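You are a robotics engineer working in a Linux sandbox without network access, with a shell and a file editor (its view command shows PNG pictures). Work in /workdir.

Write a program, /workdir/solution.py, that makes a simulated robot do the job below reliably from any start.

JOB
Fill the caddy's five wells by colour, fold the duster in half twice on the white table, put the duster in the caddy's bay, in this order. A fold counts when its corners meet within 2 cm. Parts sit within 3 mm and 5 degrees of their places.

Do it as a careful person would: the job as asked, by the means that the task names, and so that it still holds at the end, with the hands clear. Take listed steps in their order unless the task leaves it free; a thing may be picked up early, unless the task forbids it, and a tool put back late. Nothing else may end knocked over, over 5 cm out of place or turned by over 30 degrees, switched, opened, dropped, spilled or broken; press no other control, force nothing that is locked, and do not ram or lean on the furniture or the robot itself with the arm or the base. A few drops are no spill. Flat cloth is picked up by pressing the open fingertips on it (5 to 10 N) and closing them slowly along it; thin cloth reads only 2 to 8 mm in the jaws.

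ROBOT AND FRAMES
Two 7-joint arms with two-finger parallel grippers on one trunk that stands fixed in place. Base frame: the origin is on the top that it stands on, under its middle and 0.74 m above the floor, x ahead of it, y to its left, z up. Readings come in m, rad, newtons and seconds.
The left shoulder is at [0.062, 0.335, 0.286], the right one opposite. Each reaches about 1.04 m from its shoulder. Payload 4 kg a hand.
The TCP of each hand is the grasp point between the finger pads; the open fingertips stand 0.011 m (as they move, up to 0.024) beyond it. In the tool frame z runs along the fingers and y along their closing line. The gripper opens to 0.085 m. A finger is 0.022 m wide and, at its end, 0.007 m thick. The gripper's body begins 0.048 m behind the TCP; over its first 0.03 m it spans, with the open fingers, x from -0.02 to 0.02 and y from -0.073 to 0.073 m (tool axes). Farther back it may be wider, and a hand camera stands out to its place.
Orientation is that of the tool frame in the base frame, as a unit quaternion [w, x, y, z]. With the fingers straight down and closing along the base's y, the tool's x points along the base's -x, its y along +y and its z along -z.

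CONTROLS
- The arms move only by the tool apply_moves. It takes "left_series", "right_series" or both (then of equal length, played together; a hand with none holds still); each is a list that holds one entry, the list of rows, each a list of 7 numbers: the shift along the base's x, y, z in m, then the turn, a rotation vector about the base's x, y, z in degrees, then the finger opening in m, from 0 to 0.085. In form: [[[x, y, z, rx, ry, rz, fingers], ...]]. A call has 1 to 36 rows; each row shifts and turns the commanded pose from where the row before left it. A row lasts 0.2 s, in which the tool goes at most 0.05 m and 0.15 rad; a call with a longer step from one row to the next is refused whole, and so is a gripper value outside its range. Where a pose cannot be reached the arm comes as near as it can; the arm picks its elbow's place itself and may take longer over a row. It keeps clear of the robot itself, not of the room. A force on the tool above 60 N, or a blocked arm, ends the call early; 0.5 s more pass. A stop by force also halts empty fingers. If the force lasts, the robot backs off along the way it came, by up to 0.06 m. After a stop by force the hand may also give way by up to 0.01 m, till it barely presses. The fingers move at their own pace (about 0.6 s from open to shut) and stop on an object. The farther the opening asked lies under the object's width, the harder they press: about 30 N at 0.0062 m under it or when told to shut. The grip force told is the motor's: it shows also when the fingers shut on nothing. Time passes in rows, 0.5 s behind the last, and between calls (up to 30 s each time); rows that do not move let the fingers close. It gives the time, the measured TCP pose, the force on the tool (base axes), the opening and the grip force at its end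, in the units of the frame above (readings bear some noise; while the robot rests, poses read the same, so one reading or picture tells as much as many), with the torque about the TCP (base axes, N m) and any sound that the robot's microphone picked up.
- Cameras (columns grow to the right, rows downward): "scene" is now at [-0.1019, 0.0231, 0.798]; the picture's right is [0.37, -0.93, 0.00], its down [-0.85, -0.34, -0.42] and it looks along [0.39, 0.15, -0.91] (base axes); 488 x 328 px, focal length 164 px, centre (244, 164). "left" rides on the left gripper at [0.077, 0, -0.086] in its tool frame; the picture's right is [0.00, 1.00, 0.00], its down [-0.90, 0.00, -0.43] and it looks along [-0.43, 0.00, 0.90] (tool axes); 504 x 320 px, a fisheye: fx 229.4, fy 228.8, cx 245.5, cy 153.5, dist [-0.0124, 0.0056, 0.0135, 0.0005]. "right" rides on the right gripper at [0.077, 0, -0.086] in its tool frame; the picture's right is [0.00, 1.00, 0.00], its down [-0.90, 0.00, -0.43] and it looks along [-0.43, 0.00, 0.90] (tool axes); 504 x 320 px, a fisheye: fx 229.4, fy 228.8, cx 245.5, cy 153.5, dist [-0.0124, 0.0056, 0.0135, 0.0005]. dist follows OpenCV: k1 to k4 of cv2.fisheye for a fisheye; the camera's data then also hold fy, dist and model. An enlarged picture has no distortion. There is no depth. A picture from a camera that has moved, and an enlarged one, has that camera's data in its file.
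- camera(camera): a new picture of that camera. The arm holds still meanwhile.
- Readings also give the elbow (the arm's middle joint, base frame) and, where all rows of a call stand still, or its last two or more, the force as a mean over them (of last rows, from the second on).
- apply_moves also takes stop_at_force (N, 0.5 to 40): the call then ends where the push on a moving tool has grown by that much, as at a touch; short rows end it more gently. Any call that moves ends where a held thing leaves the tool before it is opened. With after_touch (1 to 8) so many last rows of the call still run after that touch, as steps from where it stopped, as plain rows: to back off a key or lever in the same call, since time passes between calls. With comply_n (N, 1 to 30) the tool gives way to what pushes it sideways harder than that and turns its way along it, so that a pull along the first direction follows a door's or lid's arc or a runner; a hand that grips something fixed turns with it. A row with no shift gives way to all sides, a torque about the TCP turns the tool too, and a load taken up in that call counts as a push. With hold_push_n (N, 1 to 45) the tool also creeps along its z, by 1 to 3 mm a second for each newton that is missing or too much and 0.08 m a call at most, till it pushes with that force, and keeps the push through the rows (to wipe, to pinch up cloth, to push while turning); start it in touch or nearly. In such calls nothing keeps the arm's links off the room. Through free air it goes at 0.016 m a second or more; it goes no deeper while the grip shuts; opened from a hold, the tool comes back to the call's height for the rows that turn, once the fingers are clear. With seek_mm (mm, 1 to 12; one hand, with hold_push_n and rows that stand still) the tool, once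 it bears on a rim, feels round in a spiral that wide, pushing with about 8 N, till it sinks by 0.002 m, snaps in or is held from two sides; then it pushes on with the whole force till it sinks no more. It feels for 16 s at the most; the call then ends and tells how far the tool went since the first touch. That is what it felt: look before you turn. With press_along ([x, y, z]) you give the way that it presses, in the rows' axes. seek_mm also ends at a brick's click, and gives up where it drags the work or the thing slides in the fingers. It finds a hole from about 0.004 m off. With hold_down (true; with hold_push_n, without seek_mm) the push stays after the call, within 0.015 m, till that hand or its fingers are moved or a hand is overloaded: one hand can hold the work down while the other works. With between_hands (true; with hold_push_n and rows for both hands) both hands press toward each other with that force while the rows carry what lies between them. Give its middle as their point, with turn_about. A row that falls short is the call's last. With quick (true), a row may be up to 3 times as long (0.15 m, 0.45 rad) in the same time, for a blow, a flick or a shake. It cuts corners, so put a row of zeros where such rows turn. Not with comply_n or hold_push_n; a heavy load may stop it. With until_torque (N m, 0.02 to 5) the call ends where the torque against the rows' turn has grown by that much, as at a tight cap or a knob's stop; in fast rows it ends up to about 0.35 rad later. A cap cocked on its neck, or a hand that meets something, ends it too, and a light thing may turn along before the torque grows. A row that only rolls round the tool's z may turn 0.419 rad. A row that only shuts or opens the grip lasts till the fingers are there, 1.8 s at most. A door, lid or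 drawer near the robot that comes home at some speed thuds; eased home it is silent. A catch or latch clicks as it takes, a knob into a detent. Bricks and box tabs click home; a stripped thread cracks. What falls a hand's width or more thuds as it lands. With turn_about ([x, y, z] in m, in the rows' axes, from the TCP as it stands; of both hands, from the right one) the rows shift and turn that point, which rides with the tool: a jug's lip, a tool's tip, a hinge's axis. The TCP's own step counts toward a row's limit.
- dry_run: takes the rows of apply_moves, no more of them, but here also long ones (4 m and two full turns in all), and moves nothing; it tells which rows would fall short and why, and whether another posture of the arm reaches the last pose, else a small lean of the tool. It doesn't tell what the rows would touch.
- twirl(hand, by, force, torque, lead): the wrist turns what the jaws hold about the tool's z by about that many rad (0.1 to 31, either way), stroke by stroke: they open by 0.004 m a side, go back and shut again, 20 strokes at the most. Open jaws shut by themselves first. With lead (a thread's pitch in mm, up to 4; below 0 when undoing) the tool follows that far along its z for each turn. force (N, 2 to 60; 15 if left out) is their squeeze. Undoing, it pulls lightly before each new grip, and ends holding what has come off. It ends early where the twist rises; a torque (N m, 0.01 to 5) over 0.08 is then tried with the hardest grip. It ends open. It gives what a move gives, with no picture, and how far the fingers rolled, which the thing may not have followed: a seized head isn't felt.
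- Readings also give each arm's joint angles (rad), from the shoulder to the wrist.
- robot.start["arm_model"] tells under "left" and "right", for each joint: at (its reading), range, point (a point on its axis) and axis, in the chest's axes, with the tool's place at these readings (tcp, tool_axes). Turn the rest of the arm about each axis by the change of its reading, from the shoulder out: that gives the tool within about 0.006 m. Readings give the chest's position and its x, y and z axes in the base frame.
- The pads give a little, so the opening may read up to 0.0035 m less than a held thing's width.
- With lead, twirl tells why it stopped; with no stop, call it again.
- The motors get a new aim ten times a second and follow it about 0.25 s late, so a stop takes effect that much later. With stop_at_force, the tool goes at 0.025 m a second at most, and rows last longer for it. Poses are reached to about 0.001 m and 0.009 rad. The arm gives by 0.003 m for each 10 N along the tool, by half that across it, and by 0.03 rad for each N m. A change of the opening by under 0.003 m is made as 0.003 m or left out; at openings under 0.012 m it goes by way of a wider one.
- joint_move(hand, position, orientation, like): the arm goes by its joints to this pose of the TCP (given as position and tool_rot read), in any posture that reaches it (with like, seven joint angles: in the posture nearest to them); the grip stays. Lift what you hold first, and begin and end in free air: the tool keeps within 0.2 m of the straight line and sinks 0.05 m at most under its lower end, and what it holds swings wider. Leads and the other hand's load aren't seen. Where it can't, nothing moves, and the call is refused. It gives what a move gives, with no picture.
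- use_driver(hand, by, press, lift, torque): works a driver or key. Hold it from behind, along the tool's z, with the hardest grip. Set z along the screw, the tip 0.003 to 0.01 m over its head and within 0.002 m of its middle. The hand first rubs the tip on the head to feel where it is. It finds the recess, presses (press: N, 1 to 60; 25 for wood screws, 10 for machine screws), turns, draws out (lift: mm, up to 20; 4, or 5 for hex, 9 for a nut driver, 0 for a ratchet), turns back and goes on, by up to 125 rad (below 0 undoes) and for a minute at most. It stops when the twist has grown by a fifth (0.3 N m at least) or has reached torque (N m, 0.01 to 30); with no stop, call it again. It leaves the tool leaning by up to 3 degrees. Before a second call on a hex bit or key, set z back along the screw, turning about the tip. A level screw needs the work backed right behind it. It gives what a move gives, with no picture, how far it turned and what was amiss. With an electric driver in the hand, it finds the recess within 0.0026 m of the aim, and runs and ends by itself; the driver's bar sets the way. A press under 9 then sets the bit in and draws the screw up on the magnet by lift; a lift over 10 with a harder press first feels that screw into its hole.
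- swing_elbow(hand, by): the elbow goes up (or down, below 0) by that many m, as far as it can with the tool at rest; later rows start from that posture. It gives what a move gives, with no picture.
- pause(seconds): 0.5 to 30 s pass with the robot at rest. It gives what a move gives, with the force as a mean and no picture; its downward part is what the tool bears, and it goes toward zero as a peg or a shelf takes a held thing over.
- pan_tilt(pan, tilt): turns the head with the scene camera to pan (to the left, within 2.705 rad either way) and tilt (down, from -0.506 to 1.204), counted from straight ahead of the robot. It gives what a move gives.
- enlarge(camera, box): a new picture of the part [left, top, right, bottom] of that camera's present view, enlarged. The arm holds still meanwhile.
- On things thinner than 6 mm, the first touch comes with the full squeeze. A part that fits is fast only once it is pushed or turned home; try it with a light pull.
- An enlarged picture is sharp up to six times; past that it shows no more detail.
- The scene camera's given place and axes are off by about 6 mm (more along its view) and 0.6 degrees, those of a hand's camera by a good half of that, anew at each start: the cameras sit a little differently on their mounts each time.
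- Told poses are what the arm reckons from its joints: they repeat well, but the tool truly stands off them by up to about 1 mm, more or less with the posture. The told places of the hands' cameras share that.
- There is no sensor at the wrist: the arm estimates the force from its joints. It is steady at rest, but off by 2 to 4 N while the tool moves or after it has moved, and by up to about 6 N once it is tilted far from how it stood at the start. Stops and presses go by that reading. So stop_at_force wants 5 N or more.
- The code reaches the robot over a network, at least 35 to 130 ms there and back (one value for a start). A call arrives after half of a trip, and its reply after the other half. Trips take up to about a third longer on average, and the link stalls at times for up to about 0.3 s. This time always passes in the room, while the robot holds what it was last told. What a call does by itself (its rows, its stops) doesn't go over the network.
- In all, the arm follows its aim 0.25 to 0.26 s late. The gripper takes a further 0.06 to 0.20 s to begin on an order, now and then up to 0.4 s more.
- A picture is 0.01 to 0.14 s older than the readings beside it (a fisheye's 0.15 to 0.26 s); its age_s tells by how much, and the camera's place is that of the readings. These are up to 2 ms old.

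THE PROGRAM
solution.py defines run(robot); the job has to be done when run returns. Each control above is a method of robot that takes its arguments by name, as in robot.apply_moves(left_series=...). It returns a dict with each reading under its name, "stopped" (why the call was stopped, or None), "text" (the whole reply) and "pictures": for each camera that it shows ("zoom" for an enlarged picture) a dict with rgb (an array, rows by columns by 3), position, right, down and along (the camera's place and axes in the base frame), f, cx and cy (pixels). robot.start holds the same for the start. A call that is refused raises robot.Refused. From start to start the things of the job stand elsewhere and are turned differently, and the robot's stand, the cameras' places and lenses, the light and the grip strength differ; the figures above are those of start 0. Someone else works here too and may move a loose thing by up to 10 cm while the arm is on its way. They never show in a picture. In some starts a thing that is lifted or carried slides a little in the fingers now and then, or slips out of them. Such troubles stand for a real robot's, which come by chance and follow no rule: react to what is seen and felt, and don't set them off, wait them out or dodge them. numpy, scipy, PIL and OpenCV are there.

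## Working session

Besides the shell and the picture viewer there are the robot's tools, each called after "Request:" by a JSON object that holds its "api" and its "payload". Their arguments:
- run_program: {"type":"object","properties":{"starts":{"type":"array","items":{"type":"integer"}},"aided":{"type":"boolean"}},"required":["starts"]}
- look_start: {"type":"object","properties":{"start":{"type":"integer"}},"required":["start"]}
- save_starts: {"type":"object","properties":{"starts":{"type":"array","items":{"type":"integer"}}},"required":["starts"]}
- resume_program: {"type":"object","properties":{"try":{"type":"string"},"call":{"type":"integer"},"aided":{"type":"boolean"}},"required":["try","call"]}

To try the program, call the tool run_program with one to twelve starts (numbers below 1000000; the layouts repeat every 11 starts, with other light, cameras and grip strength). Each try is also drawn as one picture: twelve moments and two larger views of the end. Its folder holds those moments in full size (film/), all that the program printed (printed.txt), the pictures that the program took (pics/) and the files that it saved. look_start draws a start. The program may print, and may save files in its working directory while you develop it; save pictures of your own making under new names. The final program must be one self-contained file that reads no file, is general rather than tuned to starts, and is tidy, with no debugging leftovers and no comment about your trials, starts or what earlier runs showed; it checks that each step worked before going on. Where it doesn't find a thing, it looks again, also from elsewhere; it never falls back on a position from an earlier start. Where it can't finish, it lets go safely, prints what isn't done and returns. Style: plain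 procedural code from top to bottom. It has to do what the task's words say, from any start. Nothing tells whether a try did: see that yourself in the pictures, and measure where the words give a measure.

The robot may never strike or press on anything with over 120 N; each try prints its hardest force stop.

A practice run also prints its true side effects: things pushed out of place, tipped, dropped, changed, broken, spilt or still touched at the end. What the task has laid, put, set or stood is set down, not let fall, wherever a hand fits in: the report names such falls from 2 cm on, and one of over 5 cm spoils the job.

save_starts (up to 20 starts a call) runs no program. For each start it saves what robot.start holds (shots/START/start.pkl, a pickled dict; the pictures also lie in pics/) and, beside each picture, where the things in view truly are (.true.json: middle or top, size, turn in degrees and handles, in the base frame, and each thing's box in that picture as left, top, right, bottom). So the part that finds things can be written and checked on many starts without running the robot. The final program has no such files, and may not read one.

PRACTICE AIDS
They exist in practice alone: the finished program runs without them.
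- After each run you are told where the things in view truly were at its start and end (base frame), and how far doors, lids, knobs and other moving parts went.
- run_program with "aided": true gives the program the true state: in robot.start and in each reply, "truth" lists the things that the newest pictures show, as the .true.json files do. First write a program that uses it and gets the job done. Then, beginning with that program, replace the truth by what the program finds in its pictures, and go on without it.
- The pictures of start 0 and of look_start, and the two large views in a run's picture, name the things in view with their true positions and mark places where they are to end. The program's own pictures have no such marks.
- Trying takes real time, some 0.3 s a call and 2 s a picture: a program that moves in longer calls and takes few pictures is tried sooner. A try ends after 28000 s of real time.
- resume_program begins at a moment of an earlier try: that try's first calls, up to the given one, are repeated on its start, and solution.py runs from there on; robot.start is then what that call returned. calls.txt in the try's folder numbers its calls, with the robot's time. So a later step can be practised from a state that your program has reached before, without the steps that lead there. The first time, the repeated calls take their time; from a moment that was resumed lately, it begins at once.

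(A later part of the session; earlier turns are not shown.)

```bash
cd /workdir; cat src/g_duster.py; cat src/z_run.py; cat src/a_head.py
```

```text
# ---------------------------------------------------------------- seeing the duster

SIDE = 0.309
FINE = 0.001
PACE = 0.002  # from one point of a stretch of hem to the next


def duster_patch(pic, places, z):
    """Which of the places belong to the largest orange patch on the table."""
    orange = (from_above(pic, colour_map(pic, "orange"), places, z) > 0.5) & (places[..., 0] < S["edge"] + (0.01 if S["wall"] else 0.1))
    labels, count = ndimage.label(orange)
    if not count:
        return orange
    return ndimage.binary_fill_holes(labels == 1 + np.argmax(np.bincount(labels[orange])[1:]))


def map_duster(pic, spots, z):
    """What the picture shows round the spots, seen from above: places, the duster's patch and its shade."""
    low, high = spots.min(0) - 0.04, spots.max(0) + 0.04
    places = np.dstack(np.meshgrid(np.arange(low[0], high[0], FINE), np.arange(low[1], high[1], FINE), indexing="ij"))
    shade = np.log(from_above(pic, pic["balanced"][..., 1], places, z, 1.0) + 0.02).astype(np.float32)
    seen = {"pic": pic, "places": places, "patch": duster_patch(pic, places, z), "shade": shade}
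    return dict(seen, corners=find_corners(seen))


def see_duster(z=0.002):
    """Maps the duster with the head's camera, or with a hand's where that can't see it."""
    for hand, place in [("scene", None)] + [(h, (0.2, y)) for y in (0, 0.3, -0.3) for h in HANDS]:
        if hand == "scene" or view(hand, at(place, 0), 0.45, 10, (0, 40, -40)):
            wide = look(hand, [[x, y, 0] for x in (-0.15, 0.65) for y in (-0.6, 0.6)] if hand == "scene" else None)
            spots = MAP[duster_patch(wide, MAP, z)]
            if len(spots) > 50:
                close = look(hand, [around(spot, 0.03, z, z) for spot in spots[::5]])
                return map_duster(close, spots, z)
    raise Stuck("the duster was not found on the table")


def nudged(image, shift):
    """The map as seen shift (in cells) further on."""
    return cv2.warpAffine(image, np.array([[1, 0, -shift[1]], [0, 1, -shift[0]]], float), image.shape[::-1],
                          borderMode=cv2.BORDER_REPLICATE)


def along_line(image, way, first, last):
    """The map's mean from first to last cells along way."""
    steps = np.arange(first, last + 1, 2)
    return sum(nudged(image, way * step) for step in steps) / len(steps)


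def read_map(seen, image, spots):
    return ndimage.map_coordinates(image, np.moveaxis((spots - seen["places"][0, 0]) / FINE, -1, 0), order=1, mode="nearest")


def free_depth(seen, tip, inward):
    """How far in from a corner's tip the cloth lies smooth."""
    depths = np.arange(0.018, 0.08, 0.002)
    spots = tip + depths[:, None, None] * inward + np.linspace(-0.006, 0.006, 5)[:, None] * left_of(inward)
    shade = read_map(seen, ndimage.gaussian_filter(seen["shade"], 1.5), spots)
    rough = ((np.abs(shade - np.median(shade[:4])) > 0.2) | (read_map(seen, seen["patch"] * 1.0, spots) < 0.5)).any(1)
    return depths[np.argmax(rough)] if rough.any() else depths[-1]


def find_corners(seen):
    """The duster's corners that show, where two dark hems end at a right angle, the clearest first."""
    shade, patch = ndimage.gaussian_filter(seen["shade"], 0.8), seen["patch"].astype(np.float32)
    turns = np.arange(0, 360, 10)
    arms = np.zeros((2, len(turns)) + patch.shape, np.float32)
    for k, turn in enumerate(turns):
        way = toward(turn)
        across = left_of(way) * 5.5
        inner, outer = nudged(shade, across) - shade, nudged(shade, -across) - shade
        hem = np.clip(np.minimum(np.minimum(inner, outer + 0.08), 0.95 - inner) / 0.28, 0, 1) * patch * nudged(patch, across)
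        for side, sign in enumerate((1, -1)):
            beyond = along_line(hem, sign * way, -15, -7)
            arms[side, (k + side * 18) % 36] = along_line(hem, sign * way, 7, 25) - 0.5 * beyond
    scores = np.array([np.minimum(arms[0], np.roll(arms[1], -spread, axis=0)) - 0.04 * abs(spread - 9) for spread in (8, 9, 10)])
    best = scores.max((0, 1))
    corners = []
    for i, j in np.argwhere((best == ndimage.maximum_filter(best, 21)) & (best > 0.45)):
        spread, k = np.unravel_index(np.argmax(scores[:, :, i, j]), scores.shape[:2])
        inward = toward(turns[k] + 40 + 5 * spread)
        tip = seen["places"][i, j] - 0.0035 * inward
        outside = np.round([i, j] + 11 * toward(heading(inward) + np.array([-110, 110, 180])).T).astype(int)
        bare = 1 - patch[tuple(np.clip(outside, 0, np.array(patch.shape) - 1).T)].mean()
        if all(np.linalg.norm(tip - corner["tip"]) > 0.01 for corner in corners):
            corners.append({"tip": tip, "inward": inward, "clear": best[i, j], "bare": bare, "depth": free_depth(seen, tip, inward)})
    return sorted(corners, key=lambda corner: -corner["clear"])


def outline_of(seen):
    """The points of the duster's outline, the way into the cloth at each, and which lie on the dark hem."""
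    contours, _ = cv2.findContours(seen["patch"].astype(np.uint8), cv2.RETR_EXTERNAL, cv2.CHAIN_APPROX_NONE)
    outline = seen["places"][0, 0] + max(contours, key=len)[:, 0, ::-1] * FINE
    inward = toward(heading((np.roll(outline, -8, axis=0) - np.roll(outline, 8, axis=0)).T) + 90).T
    shades = [read_map(seen, seen["shade"], outline + depth * inward) for depth in (0.002, 0.01)]
    return outline, inward, ndimage.median_filter(shades[1] - shades[0], 9, mode="wrap") > 0.22


def hem_runs(seen):
    """The unbroken stretches of hem on the duster's outline, anticlockwise: points, ways along, and how far in it lies smooth."""
    outline = ndimage.gaussian_filter1d(outline_of(seen)[0], 2, axis=0, mode="wrap")
    length = np.append(0, np.cumsum(np.linalg.norm(np.diff(outline, axis=0), axis=1)))
    points = np.array([np.interp(np.arange(0, length[-1], PACE), length, column) for column in outline.T]).T
    ways = toward(heading((np.roll(points, -3, axis=0) - np.roll(points, 3, axis=0)).T)).T
    spots = points + np.arange(72)[:, None, None] * FINE * left_of(ways.T).T
    shade = read_map(seen, ndimage.gaussian_filter(seen["shade"], 0.6), spots)
    step = (shade[5:11] - shade[1:7] - np.abs(shade[9:15] - shade[5:11])).max(0)
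    crossed = np.median(np.abs(np.roll(shade, 1, axis=1) - np.roll(shade, -1, axis=1))[8:16], axis=0) > 0.14
    bent = np.sum(np.roll(ways, 7, axis=0) * np.roll(ways, -7, axis=0), axis=1) < 0.62
    good = ndimage.median_filter(step > 0.17, 11, mode="wrap") & ~crossed & ~bent
    rough = (np.abs(shade[12:] - shade[9:-3]) > 0.16) | (read_map(seen, seen["patch"] * 1.0, spots[12:]) < 0.5)
    free = (10 + np.where(rough.any(0), rough.argmax(0), len(rough))) * FINE
    order = np.roll(np.arange(len(good)), -np.argmin(good))
    labels, count = ndimage.label(good[order])
    runs = [order[labels == k + 1] for k in range(count)]
    return [{"points": points[run], "ways": ways[run], "free": free[run]} for run in runs if len(run) > 20]


def four_corners(seen, hemmed=False):
    """Where the sides of a four-sided patch meet, anticlockwise: the tip and the ways to the next and the last corner.

    With hemmed, only the hem counts as a side. A corner whose sides don't show is None.
    """
    outline, inward, hem = outline_of(seen)
    box = cv2.boxPoints(cv2.minAreaRect((outline * 1000).astype(np.float32))).astype(float) / 1000
    box = box[np.argsort(heading((box - box.mean(0)).T))]
    corners = []
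    for k, rough in enumerate(box):
        sides, lines = [box[k - 3] - rough, box[k - 1] - rough], []
        for side, across in (sides, sides[::-1]):
            along, off = (outline - rough) @ unit(side), (outline - rough) @ unit(across)
            near = (along > 0.025) & (along < 0.48 * np.linalg.norm(side)) & (off < 0.045) & (inward @ unit(across) > 0.9)
            points = outline[near & (hem | (not hemmed))]
            if len(points) > 0.14 * np.linalg.norm(side) / FINE:
                fit = cv2.fitLine((points * 1000).astype(np.float32), cv2.DIST_HUBER, 0, 0.01, 0.01).ravel().astype(float)
                lines.append((fit[:2] * np.sign(fit[:2] @ side), fit[2:] / 1000))
        if len(lines) < 2 or abs(lines[0][0] @ lines[1][0]) > 0.4:
            corners.append(None)
            continue
        tip = np.linalg.solve([left_of(way) for way, _ in lines], [left_of(way) @ point for way, point in lines])
        corners.append({"tip": tip, "ways": [way for way, _ in lines]})
    return corners


def judged(seen, tip, inward):
    """The corner that belongs at tip, with how it lies: flat, rough, or hidden under the cloth."""
    near = [(np.linalg.norm(corner["tip"] - tip), corner["clear"], corner["inward"] @ inward) for corner in seen["corners"]]
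    outline, _, hem = outline_of(seen)
    apart = np.linalg.norm(outline - tip, axis=1)
    if any(off < 0.012 and clear > 0.9 and square_on > 0.9 for off, clear, square_on in near):
        lies, close = "flat", outline[apart < apart.min() + 0.015]
        tip = close[np.argsort(close @ inward)[:3]].mean(0)
    elif (any(off < 0.09 and clear > 0.8 or off < 0.007 for off, clear, _ in near)
          or hem[apart < apart.min() + 0.012].mean() > 0.8):
        lies = "rough"
    else:
        lies = "hidden"
    return {"tip": tip, "inward": inward, "lies": lies}


def sheet_corners(seen):
    """The judged corners of a duster that lies nearly open, as far as their hems show."""
    corners = four_corners(seen, hemmed=True) if share_open(seen) > 0.85 else []
    return [judged(seen, corner["tip"], unit(sum(corner["ways"]))) for corner in corners if corner]


def creases_of(seen, tips):
    """The two pairs of facing edge middles, each with the way in from there, by which a flat duster can be folded."""
    outline, middles = outline_of(seen)[0], []
    for a, b in zip(tips, np.roll(tips, -1, axis=0)):
        middle, inward = (a + b) / 2, left_of(unit(b - a))
        near = outline[np.argsort(np.linalg.norm(outline - middle, axis=1))[:20]]
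        middles.append({"spot": middle + inward * np.mean((near - middle) @ inward), "inward": inward})
    return sorted(zip(middles, middles[2:]), key=lambda pair: abs(pair[0]["inward"][0]))


def slackest(corners):
    """The two corners of the open duster that lie too close to each other by the most, and by how much."""
    tips = np.array([corner["tip"] for corner in corners])
    skew = np.linalg.norm(tips[0] - tips[2]) - np.linalg.norm(tips[1] - tips[3])
    lacks = [(SIDE - side, k, k - 3) for k, side in enumerate(sides_of(tips))] + [(0.66 * skew, 1, 3), (-0.66 * skew, 0, 2)]
    lack, a, b = max(lacks)
    return [corners[a], corners[b]], lack


def sides_of(corners):
    return np.linalg.norm(np.roll(corners, -1, axis=0) - corners, axis=1)


def share_open(seen):
    return seen["patch"].sum() * (FINE / SIDE) ** 2


def unmoved(seen):
    """Whether the head's camera shows no cloth beside the place where the duster was seen."""
    if seen["pic"]["camera"] != "scene":
        return True
    spots = seen["places"][seen["patch"]][::400]
    places = square(spots.mean(0), 0.33, 0.002)
    pic = look("scene", [around(spot, 0.07) for spot in spots])
    now, before = (from_above(p, colour_map(p, "orange"), places, 0.002) > 0.5 for p in (pic, seen["pic"]))
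    value = from_above(pic, pic["hsv"][..., 2], places, 0.002)
    now &= value > 0.5 * np.median(value[before])
    new = now & ~ndimage.binary_dilation(before, iterations=2) & (places[..., 0] < S["edge"] - 0.005)
    new &= ndimage.binary_propagation(now & before, mask=now)
    trace("unmoved", new.sum(), now.sum())
    return new.sum() < 60


def folded_corners(seen, way):
    """The corners of the folded duster, anticlockwise, first the two of the side that faces way; None if it isn't four-sided."""
    corners = four_corners(seen)
    if None in corners:
        return None
    tips = np.array([corner["tip"] for corner in corners])
    return np.roll(tips, -np.argmax((tips + np.roll(tips, -1, axis=0)) @ way), axis=0)


# ---------------------------------------------------------------- the job

def begin(robot):
    start = robot.start
    S.clear()
    S.update(robot=robot, now=start, aim={}, shoulder={}, lens={}, white={}, wells={}, loose={}, filled=set(),
             mount={camera: np.zeros(6) for camera in HANDS + ("scene",)},
             tall=np.zeros((0, 4)), heap=np.zeros((0, 4)))
    S["ruled out"] = []
    for hand in HANDS:
        joints = np.array(start["arm_model"][hand]["point"]) + start["chest position"]
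        S["shoulder"][hand] = at(joints[0], joints[1, 2])
        S["aim"][hand] = make_pose((0, 0), 0, 0)
        resync(hand)
        S["lens"][hand] = prepare(start["pictures"][hand], hand)
        S["lens"][hand].update(tcp=np.array(start[hand + "_position"]), tool=measured_axes(hand))
    S["white"].clear()


def run(robot):
    begin(robot)
    try:
        for hand in HANDS:
            now = S["aim"][hand]
            move(hand, changed(now, z=0.39))
            if abs(S["now"][hand + "_joint angles"][2]) > 0.5:
                move(hand, changed(now, (min(0, 0.38 - now[0]), 0), z=0.41))
                unwind(hand)
            park(hand)
        S["now"] = robot.pan_tilt(pan=0.0, tilt=1.2)
        S["lens"]["scene"] = look("scene")
        table = look("scene", [[x, y, 0] for x in (-0.2, 0.8) for y in (-0.75, 0.75)])
        survey_table(table)
        locate_caddy()
        trace("wells", S["wells"])
        calibrate_on_wells()
        trace("wells", S["wells"], S["mount"][S["near"]])
        survey(PARTS)
        calibrate_on_parts()
        survey_table(table)
        fill_wells()
        park(S["near"])
        dump("wells")
        fold_duster()
    except Stuck as trouble:
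        print("Not done:", trouble)
"""Fill the caddy's wells by colour, spread and fold the duster, lay it in the caddy's bay."""
import collections
import itertools

import cv2
import numpy as np
from scipy import ndimage, optimize
from scipy.spatial.distance import cdist
from scipy.spatial.transform import Rotation

HANDS = ("left", "right")
OPEN = 0.085
UP = np.array([0.0, 0.0, 1.0])

# What the program knows at the moment: the robot, its last readings and what it has seen.
S = {}


class Stuck(Exception):
    """A step that cannot be finished."""


def unit(v):
    v = np.asarray(v, float)
    return v / (np.linalg.norm(v) + 1e-12)


def wrap(deg):
    return (deg + 180.0) % 360.0 - 180.0


def heading(v):
    return np.degrees(np.arctan2(v[1], v[0]))


def toward(deg):
    return np.array([np.cos(np.radians(deg)), np.sin(np.radians(deg))])


def left_of(way):
    return np.array([-way[1], way[0]])


def turned(points, turn):
    return points @ np.array([toward(turn), toward(turn + 90)])


def at(xy, z):
    return np.array([xy[0], xy[1], z], float)


def other(hand):
    return HANDS[1 - HANDS.index(hand)]
```

```bash
cd /workdir; cat src/b_arm.py
```

```text
# ---------------------------------------------------------------- arms
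# A pose is [x, y, z, yaw, lean, side, opening]: the camera's side of the tool faces the heading
# yaw, the wrist leans that way by lean and sideways by side (degrees). Yaw is not wrapped, so that
# it also tells how the wrist is wound.

UPPER_ARM, FOREARM, WRIST_TO_TCP = 0.421, 0.314, 0.3095
CELL = 0.01
MAP_X, MAP_Y = np.arange(-0.3, 0.85, CELL), np.arange(-0.95, 0.96, CELL)
MAP = np.dstack(np.meshgrid(MAP_X, MAP_Y, indexing="ij"))
POST = [([0.01, 0, 0], [0.01, 0, 0.09], 0.05), ([0, 0, 0.1], [-0.08, 0, 0.7], 0.035)]


def make_pose(xy, z, yaw, lean=0.0, side=0.0, opening=OPEN):
    return np.array([xy[0], xy[1], z, yaw, lean, side, opening], float)


def changed(pose, shift=(0, 0, 0), z=None, opening=None):
    new = pose.copy()
    new[:len(shift)] += shift
    if z is not None:
        new[2] = z
    if opening is not None:
        new[6] = opening
    return new


def axes_of(pose):
    return Rotation.from_euler("ZYX", pose[..., 3:6], degrees=True).as_matrix() * [1.0, -1.0, -1.0]


def tipping(way, angle):
    """The turn that tips an upright tool so that its wrist leads along way."""
    return Rotation.from_rotvec(np.cross(UP, at(way, 0)) * np.radians(angle)).as_matrix()


def oriented(pose, axes):
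    """The pose with the tool's axes replaced, its yaw wound as before."""
    yaw, lean, side = Rotation.from_matrix(axes * [1, -1, -1]).as_euler("ZYX", degrees=True)
    return make_pose(pose, pose[2], pose[3] + wrap(yaw - pose[3]), lean, side, pose[6])


def wrist_of(pose):
    return pose[..., :3] - WRIST_TO_TCP * axes_of(pose)[..., 2]


def bearing(hand, pose):
    """Heading of the wrist as seen from the shoulder."""
    return heading(wrist_of(pose) - S["shoulder"][hand])


def wound(hand, pose):
    """The same pose with the yaw at which the wrist is wound least."""
    new = pose.copy()
    new[3] = bearing(hand, pose) + wrap(pose[3] - bearing(hand, pose))
    return new


def measured_axes(hand):
    w, x, y, z = S["now"][hand + "_tool_rot"]
    return Rotation.from_quat([x, y, z, w]).as_matrix()


def measured(hand):
    """The pose that the readings give, with the opening last asked."""
    pose = oriented(S["aim"][hand], measured_axes(hand))
    pose[:3] = S["now"][hand + "_position"]
    return pose


def resync(hand):
    """Takes the aim from the readings and the winding from the last joint."""
    pose = measured(hand)
    roll = np.degrees(S["now"][hand + "_joint angles"][6]) * (-1 if hand == "left" else 1)
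    expected = bearing(hand, pose) + roll
    pose[3] = expected + wrap(pose[3] - expected)
    S["aim"][hand] = pose


def posture(hand, poses):
    """Elbow, wrist and the room left to the joint limits (below 0: out of reach), elbow up."""
    poses = np.atleast_2d(poses)
    shoulder, axes, wrist = S["shoulder"][hand], axes_of(poses), wrist_of(poses)
    span = wrist - shoulder
    length, flat = np.linalg.norm(span, axis=1), np.hypot(span[:, 0], span[:, 1])
    cosine = (UPPER_ARM ** 2 + length ** 2 - FOREARM ** 2) / (2 * UPPER_ARM * length)
    rise = np.arctan2(span[:, 2], flat) + np.arccos(np.clip(cosine, -1, 1))
    out = span * [1, 1, 0] / flat[:, None]
    elbow = shoulder + UPPER_ARM * (out * np.cos(rise)[:, None] + UP * np.sin(rise)[:, None])
    forearm = (wrist - elbow) / FOREARM
    bent = np.arccos(np.clip(np.sum(forearm * axes[:, :, 2], axis=1), -1, 1))
    hinge = np.cross(forearm, axes[:, :, 2])
    outward = np.cross(axes[:, :, 2], hinge)
    roll = np.degrees(np.arctan2(np.sum(outward * axes[:, :, 1], axis=1), np.sum(outward * axes[:, :, 0], axis=1)))
    nominal = poses[:, 3] - heading(span.T)
    roll = np.radians(nominal + wrap(roll - nominal))
    room = np.min([(length - 0.255) * 5, (0.715 - length) * 5, (flat - 0.12) * 5, 1.97 - bent, bent - 0.2,
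                   2.85 - np.abs(roll)], axis=0)
    return elbow, wrist, room


def tool_balls(opening):
    """Balls (x, y, z, radius in the tool frame) that cover the fingers, the gripper and its camera."""
    finger, knuckle = opening / 2 + 0.004, 0.035 + opening * 0.25
    balls = [(0, s * finger, z, 0.011) for s in (-1, 1) for z in (0.012, -0.005)]
    balls += [(0, s * (finger + 0.008), -0.028, 0.015) for s in (-1, 1)]
    balls += [(0, s * knuckle, z, 0.02) for s in (-1, 0, 1) for z in (-0.068, -0.09)]
    balls += [(0.08, s * 0.012, -0.098, 0.024) for s in (-1, 1)] + [(0.05, 0, -0.13, 0.03)]
    balls += [(0, 0, z, 0.045) for z in (-0.12, -0.17, -0.22, -0.27, -0.31)]
    return np.array(balls)


def to_segment(points, a, b):
    a, b = np.asarray(a, float), np.asarray(b, float)
    along = np.sum((points - a) * (b - a), axis=-1) / (np.sum((b - a) ** 2, axis=-1) + 1e-12)
    return np.linalg.norm(points - a - np.clip(along, 0, 1)[..., None] * (b - a), axis=-1)


def balls_at(poses, load=0.0):
    """The tool's balls at poses; load is how far something in the jaws hangs below the TCP."""
    poses = np.atleast_2d(poses)
    balls = tool_balls(poses[:, 6].max())
    centres = poses[:, None, :3] + np.einsum("nij,kj->nki", axes_of(poses), balls[:, :3])
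    radii = balls[:, 3]
    if load:
        centres = np.concatenate([centres, poses[:, None, :3] - UP * (load - 0.02)], axis=1)
        radii = np.append(radii, 0.02)
    return centres, radii


def gap_to_robot(hand, poses, load=0.0):
    """For each pose, the arm's gap to the post, the arms' feet and its own upper arm."""
    centres, radii = balls_at(poses, load)
    elbow, wrist, _ = posture(hand, poses)
    shoulder = S["shoulder"][hand]
    parts = POST + [(s * [1, 1, 0], s, 0.052) for s in S["shoulder"].values()]
    gaps = [(to_segment(centres, a, b) - r - radii).min(1) for a, b, r in parts]
    gaps.append((to_segment(centres, shoulder, elbow[:, None]) - 0.05 - radii).min(1))
    links = np.concatenate([np.linspace(elbow, wrist, 6), np.linspace(elbow, shoulder, 6)])
    gaps += [to_segment(links, a, b).min(0) - r - 0.05 for a, b, r in POST]
    return np.min(gaps, axis=0)


def arm_balls(hand, poses):
    """Balls that cover the whole arm at each of the poses."""
    centres, radii = balls_at(poses)
    elbow, wrist, _ = posture(hand, poses)
    links = np.concatenate([np.linspace(elbow, wrist, 6), np.linspace(elbow, S["shoulder"][hand], 7)])
    return np.concatenate([centres, links.transpose(1, 0, 2)], axis=1), np.append(radii, [0.05] * 13)


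def gap_between(poses):
    """The gap between the two arms, for each of the poses of both."""
    (a, a_radii), (b, b_radii) = (arm_balls(hand, poses[hand]) for hand in HANDS)
    return (np.linalg.norm(a[:, :, None] - b[:, None], axis=3) - a_radii[:, None] - b_radii).min((1, 2))


def gaps_crosswise(poses):
    """The gap between the two arms, for each pose of the left one (rows) with each of the right one."""
    (a, a_radii), (b, b_radii) = (arm_balls(hand, poses[hand]) for hand in HANDS)
    apart = cdist(a.reshape(-1, 3), b.reshape(-1, 3)).reshape(a.shape[:2] + b.shape[:2])
    return ((apart - a_radii[:, None, None]).min(1) - b_radii).min(2)


def beside_things(poses, things, load):
    """The tool's balls, the things (x, y, radius, height) near them and the level gaps between them."""
    centres, radii = balls_at(poses, load)
    flat = centres[..., :2].reshape(-1, 2)
    things = np.vstack([things, [9, 9, 0, 0]])
    near = np.all((things[:, :2] > flat.min(0) - 0.12) & (things[:, :2] < flat.max(0) + 0.12), axis=1)
    things = things[near | (things[:, 0] == 9)]
    beside = np.hypot(centres[:, :, None, 0] - things[:, 0], centres[:, :, None, 1] - things[:, 1]) - things[:, 2]
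    return centres, radii, things, np.maximum(beside, 0)


def gap_to_things(poses, things, load=0.0):
    """Least gap between the tool at poses and things."""
    centres, radii, things, beside = beside_things(poses, things, load)
    return (np.hypot(beside, np.maximum(centres[:, :, None, 2] - things[:, 3], 0)) - radii[:, None]).min()


def gap_to_table(poses):
    """For each pose, the least height over the table of the gripper's body, its camera and the wrist."""
    centres, radii = balls_at(poses)
    return (centres[:, 6:, 2] - radii[6:]).min(1)


def lowest_clear(poses, things, load, margins):
    """For each pose, the lowest z at which the tool passes over the things with the margin."""
    centres, radii, things, beside = beside_things(poses, things, load)
    over = (radii[None, :, None] + margins[:, None, None]) ** 2 - beside ** 2
    needed = np.where(over > 0, things[:, 3] + np.sqrt(np.maximum(over, 0)), -1).max(2)
    return (needed - centres[..., 2]).max(1) + poses[:, 2]


def fits(hand, poses, things, room=0.02, gap=0.01):
    """Whether the arm reaches all the poses without touching anything."""
    return (posture(hand, poses)[2].min() > room and gap_to_robot(hand, poses).min() > gap
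            and gap_to_things(poses, things) > gap)


def line(start, end, step=0.04, turn=7.5):
    """Poses a row apart from start (left out) to end; the opening is set at once."""
    angle = np.degrees(Rotation.from_matrix(axes_of(start).T @ axes_of(end)).magnitude())
    angle = max(angle, np.abs(end - start)[3:6].max())
    count = max(1, int(np.ceil(max(np.linalg.norm((end - start)[:3]) / step, angle / turn) - 1e-6)))
    poses = np.linspace(start, end, count + 1)[1:]
    poses[:, 6] = end[6]
    return poses


def through(start, stops, step=0.04):
    stops = [start] + list(stops)
    return np.concatenate([line(a, b, step) for a, b in zip(stops, stops[1:])])


def together(start, stops, step=0.02):
    """Poses a row apart for the hands in stops, which reach each stop at the same time."""
    paths = {hand: [] for hand in stops[0]}
    for stop in stops:
        count = max(len(line(start[hand], stop[hand], step)) for hand in paths)
        for hand in paths:
            paths[hand].append(np.linspace(changed(start[hand], opening=stop[hand][6]), stop[hand], count + 1)[1:])
        start = stop
    return {hand: np.concatenate(parts) for hand, parts in paths.items()}


def paced(poses, step, turn=0.135):
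    """The way through poses (the first one left out), cut into rows of equal effort."""
    axes = axes_of(poses)
    turns = Rotation.from_matrix(axes[1:] @ axes[:-1].transpose(0, 2, 1)).magnitude()
    effort = np.maximum(np.linalg.norm(np.diff(poses[:, :3], axis=0), axis=1) / step, turns / turn)
    effort = np.concatenate([[0], np.cumsum(effort + 1e-9)])
    marks = np.linspace(0, effort[-1], int(np.ceil(effort[-1])) + 1)[1:]
    rows = np.array([np.interp(marks, effort, column) for column in poses.T]).T
    rows[:, 6] = poses[-1, 6]
    return rows


def rows_of(start, poses):
    chain = np.vstack([start, poses])
    axes = axes_of(chain)
    turns = Rotation.from_matrix(axes[1:] @ axes[:-1].transpose(0, 2, 1)).as_rotvec(degrees=True)
    return np.hstack([np.diff(chain[:, :3], axis=0), turns, np.clip(chain[1:, 6:], 0, OPEN)]).tolist()


def series_of(paths, rows):
    return {hand + "_series": [rows_of(S["aim"][hand], poses[rows])] for hand, poses in paths.items()}


def padded(paths):
    """The paths made equally long by waiting at their ends, and that length."""
    count = max(len(poses) for poses in paths.values())
    return {hand: np.vstack([poses] + [poses[-1]] * (count - len(poses))) for hand, poses in paths.items()}, count


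def in_reach(paths):
    """Asks the robot whether the hands can follow the paths from where they stand."""
    paths, count = padded(paths)
    try:
        reply = S["robot"].dry_run(**series_of(paths, np.round(np.linspace(0, count - 1, min(count, 36))).astype(int)))
    except S["robot"].Refused:
        return False
    return "fall short" not in reply["text"]


def play(paths, **options):
    """Plays the poses of one or both hands; tells whether they got to the end."""
    paths, count = padded(paths)
    for part in np.array_split(np.arange(count), -(-count // 36)):
        S["now"] = S["robot"].apply_moves(**series_of(paths, part), **options)
        arrived = not S["now"]["stopped"]
        for hand, poses in paths.items():
            S["aim"][hand] = poses[part[-1]].copy()
            off = np.abs(measured(hand) - S["aim"][hand])
            missed = off[:3].max() > 0.008 or off[3:6].max() > 3
            if S["now"]["stopped"] or missed or "hold_push_n" in options:
                S["aim"][hand] = measured(hand)
            arrived = arrived and not missed
        if not arrived:
            return False
    return True


def move(hand, *stops, step=0.04, **options):
    return play({hand: through(S["aim"][hand], stops, step)}, **options)


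def move_together(*stops, step=0.02, **options):
    return play(together(S["aim"], stops, step), **options)


def grip(hand, opening):
    return move(hand, changed(S["aim"][hand], opening=opening))


def width(hand):
    return S["now"][hand + "_width"]


def rest(seconds=0.5):
    S["now"] = S["robot"].pause(seconds=seconds)


def route(hand, start, goal, shape, things, load, least):
    """A clear way round the shoulder, as low as may be, or None; shape bends it and twists the tool."""
    shoulder = S["shoulder"][hand][:2]
    a, b = start[:2] - shoulder, goal[:2] - shoulder
    t = np.linspace(0, 1, 31)
    bump = np.sin(np.pi * t)
    radius = np.linalg.norm(a) * (1 - t) + np.linalg.norm(b) * t + bump * (shape[0] * (1 - t) + shape[1] * t)
    poses = np.linspace(start, goal, len(t))
    poses[:, :2] = shoulder + radius[:, None] * toward(heading(a) * (1 - t) + heading(b) * t).T
    poses[:, 3] += bump * shape[2]
    poses[:, 6] = max(start[6], goal[6], width(hand))
    ease = np.minimum(1, 5 * bump)
    z = np.maximum(lowest_clear(poses, things, load, 0.003 + 0.019 * ease), least)
    z[[0, -1]] = np.maximum(z[[0, -1]], [start[2], goal[2]])
    run = np.concatenate([[0], np.cumsum(np.linalg.norm(np.diff(poses[:, :2], axis=0), axis=1))])
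    for _ in range(12):
        poses[:, 2] = (ndimage.maximum_filter1d(z, 3) - np.abs(run[:, None] - run) * (1.0 if load else 0.4)).max(1)
        if poses[:, 2].max() > 0.5:
            return None
        tight = (posture(hand, poses)[2] < 0.03 * ease - 0.03) | (gap_to_robot(hand, poses, load) < 0.022 * ease - 0.01)
        if not tight[1:-1].any():
            apart = gap_between({hand: poses, other(hand): S["aim"][other(hand)]}) > 0.025 * ease - 0.01
            return np.vstack([start, poses, goal]) if apart[1:-1].all() else None
        z = np.where(tight, poses[:, 2] + 0.025, z)
    return None


def travel(hand, goal, load=0.0, least=0.1, step=0.042, things=None):
    """Takes the hand to goal by a clear way; a load is kept low over open table. Tells if it got there."""
    start = S["aim"][hand]
    things = obstacles() if things is None else things
    far = np.linalg.norm(goal[:2] - start[:2]) > 0.1
    bends = (0.0, -0.14, -0.07, 0.07, 0.14) if load and far else (0.0,)
    ways = []
    for shapes in (itertools.product(bends, bends, (0, -50, 50) if load and far else (0,)),
                   ((b, b, twist) for b in (0.0, -0.08, 0.08, 0.16) for twist in (0, -45, 45))):
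        for shape in shapes:
            poses = route(hand, start, goal, shape, things, load, least)
            if poses is not None:
                poses = paced(poses, step, 0.1 if load else 0.135)
                ways.append((len(poses) + (drop_risk(poses, load) if load else 0), poses))
        if ways and (load or min(way[1][:, 2].max() for way in ways) < max(start[2], goal[2]) + 0.08):
            break
    for _, poses in sorted(ways, key=lambda way: way[0])[:5]:
        if in_reach({hand: poses}):
            return play({hand: poses})
    return False


def travel_together(goals, least, things):
    """Takes the hands to their goals, at the same time where their ways allow it. Tells if they got there."""
    def way(hand, bend, wait):
        poses = route(hand, S["aim"][hand], goals[hand], (bend, bend, 0), things, 0.0, least)
        return None if poses is None else np.vstack([S["aim"][hand]] * wait + [paced(poses, 0.042)])

    for waits in ((0, 0), (10, 0), (0, 10)) if len(goals) == 2 else ():
        for bends in sorted(itertools.product((0, -0.1, 0.1), repeat=2), key=lambda bends: np.abs(bends).sum()):
            ways = {hand: way(hand, bend, wait) for hand, bend, wait in zip(goals, bends, waits)}
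            if all(poses is not None for poses in ways.values()) and gap_between(padded(ways)[0]).min() > 0.008 and in_reach(ways):
                return play(ways)
    left_over = [hand for hand, goal in goals.items() if not travel(hand, goal, least=least, things=things)]
    return all(travel(hand, goals[hand], least=least, things=things) for hand in left_over)


def parked(hand):
    s = 1 if hand == "left" else -1
    return make_pose(S["shoulder"][hand][:2] + 0.3 * toward(60 * s), 0.38, 75 * s, -10, opening=S["aim"][hand][6])


def unwind(hand):
    """Parks the arm by its joints, elbow up and wrist unwound; tells whether that could be done."""
    goal, s = parked(hand), -1 if hand == "left" else 1
    x, y, z, w = Rotation.from_matrix(axes_of(goal)).as_quat()
    first = s * np.radians(bearing(hand, goal))
    try:
        S["now"] = S["robot"].joint_move(hand=hand, position=goal[:3].tolist(), orientation=[w, x, y, z],
                                         like=[first, 0.2, 0, 1.5, 0, 1.4, s * np.radians(goal[3]) - first])
    except S["robot"].Refused:
        return False
    resync(hand)
    return True


def raise_elbow(hand):
    """Swings the elbow up again where it has wandered off to the side."""
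    if np.linalg.norm(posture(hand, S["aim"][hand])[0][0] - S["now"][hand + "_elbow"]) > 0.06:
        trace("elbow", hand, posture(hand, S["aim"][hand])[0][0], S["now"][hand + "_elbow"])
        try:
            S["now"] = S["robot"].swing_elbow(hand=hand, by=0.3)
        except S["robot"].Refused:
            pass


def park(*hands):
    """Takes the hands up and aside, out of the head camera's view of the table's middle."""
    def away():
        return [hand for hand in hands if np.abs(S["aim"][hand] - parked(hand))[:3].max() > 0.01]

    for hand in away():
        raise_elbow(hand)
    travel_together({hand: parked(hand) for hand in away()}, 0.14, obstacles())
    for hand in away():
        now = S["aim"][hand]
        trace("hard to park", hand, now)
        move(hand, changed(now, z=max(now[2], 0.4)), changed(now, (min(0, 0.38 - now[0]), 0), z=0.41))
        if not travel(hand, parked(hand)) and not unwind(hand):
            raise Stuck(f"the {hand} arm can't get out of the way")
    for hand in hands:
        joints = S["now"][hand + "_joint angles"]
        if not -0.35 < joints[1] < 0.1 or abs(joints[4]) > 1:
            trace("unwind", hand, joints, unwind(hand), S["now"][hand + "_joint angles"])
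```

```bash
cd /workdir; cat dev/hook.py dev/resume.py dev/c6.py dev/ed.py; cat dev/tw.py dev/mp.py; ls runs/078_start26 runs/078_start26/pics | head -80
```

```text
# ---- practice only
import time as _time
_LOG = open("log.txt", "w")
_T = {"t": 0, "n": 0, "truth": {}, "t0": _time.time()}
np.set_printoptions(precision=4, suppress=True, linewidth=200)
def trace(*a):
    print("[%d %.0fs]" % (_T["n"], _T["t"]), *[round(float(x), 4) if isinstance(x, (float, np.floating)) else x for x in a], file=_LOG, flush=True)
class _Robot:
    def __init__(self, robot):
        self._r = robot; self.start = robot.start; self.Refused = robot.Refused
        self._see(robot.start)
    def _see(self, r):
        _T["t"] = r.get("time_s", _T["t"])
        for t in r.get("truth", []) or []:
            old = _T["truth"].get(t["name"])
            _T["truth"][t["name"]] = t
    def __getattr__(self, name):
        def call(**kw):
            try:
                r = getattr(self._r, name)(**kw)
            except self._r.Refused as e:
                trace("REFUSED", name, str(e)[:300]); raise
            _T["n"] += 1
            self._see(r)
            if name == "dry_run":
                if "fall short" in r["text"]: trace("DRY", r["text"][:200])
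            elif r.get("stopped") and "stop_at_force" not in kw: trace("STOP", name, r["stopped"][:150])
            elif name == "apply_moves":
                extra = [l for l in r["text"].split("\n") if "short" in l or "sound" in l or "heard" in l]
                if extra: trace("NOTE", extra)
            if name in ("camera", "enlarge") and "truth" in r:
                import json
                with open("truth.jsonl", "a") as f: f.write(json.dumps({"n": _T["n"], "t": _T["t"], "pos": [float(x) for x in list(r["pictures"].values())[0]["position"]], "truth": r["truth"]}) + "\n")
            return r
        return call
def dump(name):
    import pickle
    def slim(p): return {k: v for k, v in p.items() if k not in ("hsv", "balanced") and k not in HUES}
    d = {k: v for k, v in S.items() if k not in ("robot", "landmarks", "head saw")}
    d["lens"] = {k: slim(v) for k, v in S["lens"].items()}
    d["calls"] = _T["n"]
    pickle.dump(d, open(name + ".pkl", "wb"))
def _note(tag, pic):
    import pickle
    _T["k"] = _T.get("k", 0) + 1
    cv2.imwrite("s%02d_%s.png" % (_T["k"], tag), pic["rgb"][:, :, ::-1])
    t = _T["truth"].get("duster", {})
    c = np.array(t.get("own_corners", np.zeros((4, 3)))); d = np.linalg.norm(c[:, None] - c, axis=2)
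    trace("TRUE", _T["k"], tag, (c * 1000).round().astype(int).tolist(), t.get("lies_open"), "dist", np.sort(d[np.triu_indices(4, 1)] * 1000).round().astype(int).tolist())
    pickle.dump((tag, {k: v for k, v in pic.items() if k not in ("hsv", "balanced") and k not in HUES}, t, S["white"].get(pic["camera"])), open("s%02d.pk" % _T["k"], "wb"))
_map_duster = map_duster
def map_duster(pic, spots, z):
    _note("seen" if pic["camera"] == "scene" or z > 0.01 else "side", pic); dump("at%d" % _T["n"]); return _map_duster(pic, spots, z)
_run = run
def run(robot):
    try:
        _run(_Robot(robot))
    finally:
        dump("end")
        trace("END wall", _time.time() - _T["t0"], "cpu", _time.process_time())
_fold_duster, _see_duster = fold_duster, see_duster
_CAP = 600
def _start():
    import os, re
    m = re.search(r"start(\d+)", os.getcwd())
    return int(m[1]) if m else int(abs(S["shoulder"]["left"][2] + S["edge"] + S["wells"]["red"][0]) * 1e6)
def fold_duster():
    n = _start(); _T["cloth"] = _T["t"]
    S["variant"], S["variant2"] = (n % 2), (n // 2) % 2
    trace("variants", __import__("os").getcwd(), n, S["variant"], S["variant2"])
    _fold_duster()
def see_duster(z=0.002):
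    seen = _see_duster(z)
    if _T["t"] - _T.get("cloth", _T["t"]) > _CAP: raise Stuck("practice time is up")
    return seen
def peek(tag, *hands):
    for hand in hands: _note(tag, look(hand))
def true_heights(tips):
    c = np.array(_T["truth"]["duster"]["own_corners"])
    return [c[np.argmin(np.linalg.norm(c[:, :2] - tip, axis=1)), 2] for tip in tips]
def glance(tag):
    if not _T.get("glances"): return
    look("scene")
    trace("GL", tag, (np.array(_T["truth"]["duster"]["own_corners"]) * 1000).round().astype(int).tolist())

# ---- practice only: go on from a saved state
def restore(robot):
    import glob, pickle
    for f in ["/workdir/runs/" + r for r in open("/workdir/dev/states.txt").read().split()]:
        try: d = pickle.load(open(f, "rb"))
        except Exception: continue
        n = d.get("now")
        if n and abs(n["time_s"] - robot.start["time_s"]) < 4 and all(np.allclose(n[h + "_position"], robot.start[h + "_position"], atol=0.002) for h in HANDS):
            S.clear(); S.update(d); S["robot"] = robot; S["now"] = robot.start
            _T["n"] = d["calls"]; trace("restored", f)
            return
    raise RuntimeError("no state at %s" % robot.start["time_s"])
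def run(robot):
    restore(robot)
    try:
        experiment()
    except Stuck as trouble:
        print("Not done:", trouble)
def true_corners():
    return np.array(_T["truth"]["duster"]["own_corners"])
def shot(tag, camera="scene", points=None):
    if points is None and camera == "scene": points = [[x, y, 0] for x in (0.03, 0.5) for y in (-0.33, 0.33)]
    pic = look(camera, points)
    _T["k"] = _T.get("k", 0) + 1
    cv2.imwrite("s%02d_%s.png" % (_T["k"], tag), pic["rgb"][:, :, ::-1])
    t = _T["truth"].get("duster", {})
    trace("shot", _T["k"], tag, t.get("own_corners"), t.get("lies_open"), t.get("top_z"))
    import pickle
    pickle.dump((tag, {k: v for k, v in pic.items() if k not in ("hsv", "balanced")}, t, S["white"].get(camera)), open("s%02d.pk" % _T["k"], "wb"))
    return pic
def adopt(robot, f):
    import pickle
    d = pickle.load(open("/workdir/runs/" + f + "/end.pkl", "rb"))
    S.clear(); S.update(d); S["robot"] = robot; S["now"] = robot.start
    rest()
    for h in HANDS:
        S["aim"][h] = make_pose((0, 0), 0, 0, opening=S["now"][h + "_width"] if S["now"][h + "_width"] > 0.012 and S["now"][h + "_grip_force"] < 5 else 0.0); resync(h)
def run(robot):
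    names = open("/workdir/dev/states.txt").read().split()
    if names[0] == "adopt": adopt(robot, names[1])
    else: restore(robot)
    try:
        experiment()
    except Stuck as trouble:
        print("Not done:", trouble)
def experiment():
    import json
    Q = json.load(open("/workdir/dev/P.json")); trace(Q)
    S["brink"] = S["ledge"] = (np.array([0.49, 0.0]), 180)
    _T["glances"] = True
    exec(Q.get("code", ""), globals())
    _T["cloth"] = _T["t"]; globals()["_CAP"] = Q.get("cap", 260)
    _fold_duster()
def sub(path, old, new, count=1):
    path='/workdir/src/'+path if '/' not in path else path
    s=open(path).read()
    assert s.count(old)>=1, (path, old[:60])
    open(path,'w').write(s.replace(old,new,count))
def between(path, a, b, new):
    path='/workdir/src/'+path if '/' not in path else path
    s=open(path).read(); i=s.index(a); j=s.index(b,i) if b else len(s)
    open(path,'w').write(s[:i]+new+s[j:])
B,G,H,I,F,Z='b_arm.py','g_duster.py','h_cloth.py','i_fold.py','f_wells.py','z_run.py'
__name__='x'
exec(open('/workdir/dev/tv.py').read())
import re
ims=[]; size=310
for spec in sys.argv[2:]:
    d,ks=spec.split(':'); acts={}; k=0
    for l in open('/workdir/runs/%s/log.txt'%d):
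        m=re.search(r'TRUE (\d+) ',l)
        if m: k=int(m[1]); acts[k]=[[],'']
        elif '] sites' in l: acts[k][0]=re.findall(r'\(\[(-?[\d.]+), (-?[\d.]+)\], (-?\d+)',l)
        elif 'pinched' in l: acts[k][1]+=' P'+','.join('%d'%round(float(x)*1e4) for x in re.findall(r', ([\d.]+)\)',l))
        elif '] plan' in l and k: acts[k][1]+=' to%d'%heading([float(x) for x in re.search(r'\[\s*(-?[\d.]+)\s+(-?[\d.]+)\s*\]',l[12:]).groups()])
        elif 'laid False' in l: acts[k][1]+=' X'
    for part in ks.split(','):
      a,b=(part.split('-')+[part])[:2] if '-' in part else (part,part)
      for k in range(int(a),int(b)+1):
        if not os.path.exists('/workdir/runs/%s/s%02d.pk'%(d,k)): continue
        p,t=loadpk('/workdir/runs/%s/s%02d.pk'%(d,k))
        spots=MAP[duster_patch(p,MAP,0.002)]
        if len(spots)<50: continue
        seen=map_duster(p,spots,0.002); cs=[c for c in seen['corners'] if c['clear']>0.7]
        im=draw(seen,t,cs,'',size=size); mid=seen['places'][seen['patch']].mean(0)
        px=lambda q: tuple(int(round(v)) for v in ((np.asarray(q)[:2]-mid+0.22)/(0.44/size))[::-1])
        for x,y,c in acts.get(k,[[]])[0]:
            c0=np.array([float(x),float(y)]); w=toward(float(c))
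            for s,col in ((1,(0,0,0)),(-1,(255,255,255))): cv2.line(im,px(c0+s*w*0.0245-0.011*left_of(w)),px(c0+s*w*0.0245+0.011*left_of(w)),col,3)
        cv2.putText(im,'%s %d %.2f%s'%(d[9:],k,t.get('lies_open',0),acts.get(k,[0,''])[1]),(3,14),0,0.5,(0,255,255),1); ims.append(im)
save('m',grid(ims,int(sys.argv[1])))
# montage of raw pictures: cols width DIR:1-5,7 ...
import sys,glob,cv2,numpy as np
cols,W=int(sys.argv[1]),int(sys.argv[2]); ims=[]
for spec in sys.argv[3:]:
    d,ks=spec.split(':')
    for part in ks.split(','):
        a,b=part.split('-') if '-' in part else (part,part)
        for k in range(int(a),int(b)+1):
            for f in glob.glob('/workdir/runs/%s/s%02d_*.png'%(d,k)):
                im=cv2.imread(f); s=min(W/im.shape[1],W*0.8/im.shape[0]); im=cv2.resize(im,None,fx=s,fy=s,interpolation=cv2.INTER_AREA)
                cv2.putText(im,d[9:]+' '+f.split('/')[-1][1:-4],(3,14),0,0.5,(255,0,0),1); ims.append(im)
H=max(i.shape[0] for i in ims); rows=-(-len(ims)//cols); m=np.zeros((rows*H,cols*W,3),np.uint8)
for k,i in enumerate(ims): r,c=divmod(k,cols); m[r*H:r*H+i.shape[0],c*W:c*W+i.shape[1]]=i
cv2.imwrite('/workdir/pics/m.png',m)
runs/078_start26:
at392.pkl
at417.pkl
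at443.pkl
at468.pkl
at493.pkl
calls.txt
end.pkl
film
film.png
log.txt
pics
printed.txt
s01.pk
s01_seen.png
s02.pk
s02_seen.png
s03.pk
s03_seen.png
s04.pk
s04_seen.png
s05.pk
s05_seen.png
solution.py
truth.jsonl

runs/078_start26/pics:
434_zoom.json
434_zoom.png
438_zoom.json
438_zoom.png
439_zoom.json
439_zoom.png
442_zoom.json
442_zoom.png
450_scene.json
450_scene.png
453_scene.json
453_scene.png
463_zoom.json
463_zoom.png
464_zoom.json
464_zoom.png
467_zoom.json
467_zoom.png
476_scene.json
476_scene.png
479_scene.json
479_scene.png
490_zoom.json
490_zoom.png
491_zoom.json
491_zoom.png
494_zoom.json
494_zoom.png
502_scene.json
502_scene.png
505_scene.json
505_scene.png
515_zoom.json
515_zoom.png
516_zoom.json
516_zoom.png
519_zoom.json
519_zoom.png
527_scene.json
527_scene.png
530_scene.json
530_scene.png
540_zoom.json
540_zoom.png
541_zoom.json
541_zoom.png
```

```bash
cd /workdir; cat runs/078_start26/log.txt | cut -c1-260 | head -50; python3 dev/mp.py 2 700 078_start26:1-4
```

```text
[387 636s] restored /workdir/runs/074_start26/at387.pkl
[387 636s] {'cap': 190}
[392 641s] TRUE 1 seen [[444, -170, 1], [129, -148, 4], [149, 164, 1], [462, 143, 1]] 1.0 dist [313, 314, 314, 316, 442, 446]
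[392 641s] round 0 1.0142 ['flat', 'flat', 'flat', 'flat']
[392 641s] lack 0.0026 [0.3091 0.3079 0.3064 0.307 ]
[392 641s] plan 0.0897 -86.3901 [ 0. -1.] [ 0.318 -0.1  ] {'right': array([86.3901, 10.    ,  0.    ]), 'left': array([86.3901,  0.    ,  0.    ])}
[392 641s] plan 0.0455 4.0003 [ 0. -1.] [ 0.318 -0.1  ] {'right': array([-4.0003,  0.    ,  0.    ]), 'left': array([-4.0003,  0.    ,  0.    ])}
[392 641s] fold 1
[395 651s] unmoved 0 14173
[400 664s] pinched [('right', 0.0256, 0.0024), ('left', 0.0258, 0.0051)] 7
[402 668s] laid True [0.0024, 0.0024] 
[403 668s] GL laid [[475, 99, 31], [162, 98, 29], [157, 112, 31], [463, 96, 35]]
[405 674s] laid True [0.0024, 0.0024] 
[406 674s] GL laid [[477, 36, 2], [161, 41, 1], [159, 43, 3], [458, 24, 3]]
[417 689s] TRUE 2 seen [[477, 36, 2], [161, 41, 1], [159, 43, 3], [458, 24, 3]] 0.51 dist [3, 22, 297, 300, 316, 318]
[417 689s] neat 1 [0.3105 0.1531 0.3103 0.1539] 0.5071
[417 689s] round 1 0.5071 []
[417 689s] plan 0.2879 0.9269 [-1. -0.] [ 0.345 -0.   ] {'right': array([ 88.999, -16.   ,   0.   ]), 'left': array([88.999,  8.   ,  0.   ])}
[417 689s] fold 2
[420 696s] unmoved 0 10293
[425 711s] pinched [('right', 0.0262, 0.0071), ('left', 0.0277, 0.0085)] 12
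[427 716s] laid True [0.0037, 0.0044] 
[428 716s] GL laid [[540, 90, 41], [519, 70, 36], [515, 82, 49], [527, 78, 63]]
[430 721s] laid True [0.0037, 0.0044] 
[431 721s] GL laid [[456, 105, 4], [460, 78, 1], [448, 88, 1], [438, 86, 4]]
[443 738s] TRUE 3 seen [[457, 104, 5], [460, 78, 1], [448, 88, 1], [439, 86, 4]] 0.28 dist [10, 16, 19, 23, 25, 26]
[443 738s] neat 2 [0.1514 0.1733 0.1753 0.1496] 0.2701
[443 738s] round 0 0.2701 []
[443 738s] plan 0.0171 34.355 [0. 1.] [0.318 0.175] {'left': array([-35.,   0.,   0.])}
[443 738s] sites [([0.433, 0.076], -125, None, True, 0)] None 0 (0,) 
[446 743s] unmoved 0 6247
[451 751s] pinched [('left', 0.0284, 0.0031)] 10
[453 757s] laid True [0.0027] 
[454 757s] GL laid [[329, -174, 390], [348, -188, 395], [291, -121, 192], [319, -188, 401]]
[456 765s] laid True [0.0027] 
[457 765s] GL laid [[331, 200, 1], [348, 181, 4], [245, 113, 1], [319, 181, 11]]
[468 782s] TRUE 4 seen [[298, 275, 1], [346, 220, 1], [243, 139, 1], [332, 311, 1]] 0.29 dist [50, 73, 92, 131, 147, 194]
[468 782s] round 0 0.33 []
[468 782s] plan 0.0108 1.3459 [0. 1.] [0.318 0.175] {'left': array([ 5.7505, 10.    ,  0.    ])}
[468 782s] sites [([0.345, 0.28], -84, 'e', True, 0)] None 0 (0,) 
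[471 786s] unmoved 0 7705
[476 795s] pinched [('left', 0.0275, 0.0031)] 10
[478 803s] laid True [0.0031] 
[479 803s] GL laid [[253, -233, 289], [380, -206, 84], [255, -210, 181], [315, -183, 391]]
[481 811s] laid True [0.0031] 
[482 811s] GL laid [[291, 140, 1], [327, -107, 1], [259, -45, 9], [312, 184, 7]]
[493 827s] TRUE 5 seen [[295, 152, 6], [316, -92, 1], [253, -31, 1], [300, 255, 1]] 0.43 dist [88, 103, 188, 245, 290, 347]
[493 827s] END wall 352.167 cpu 9.6286
```

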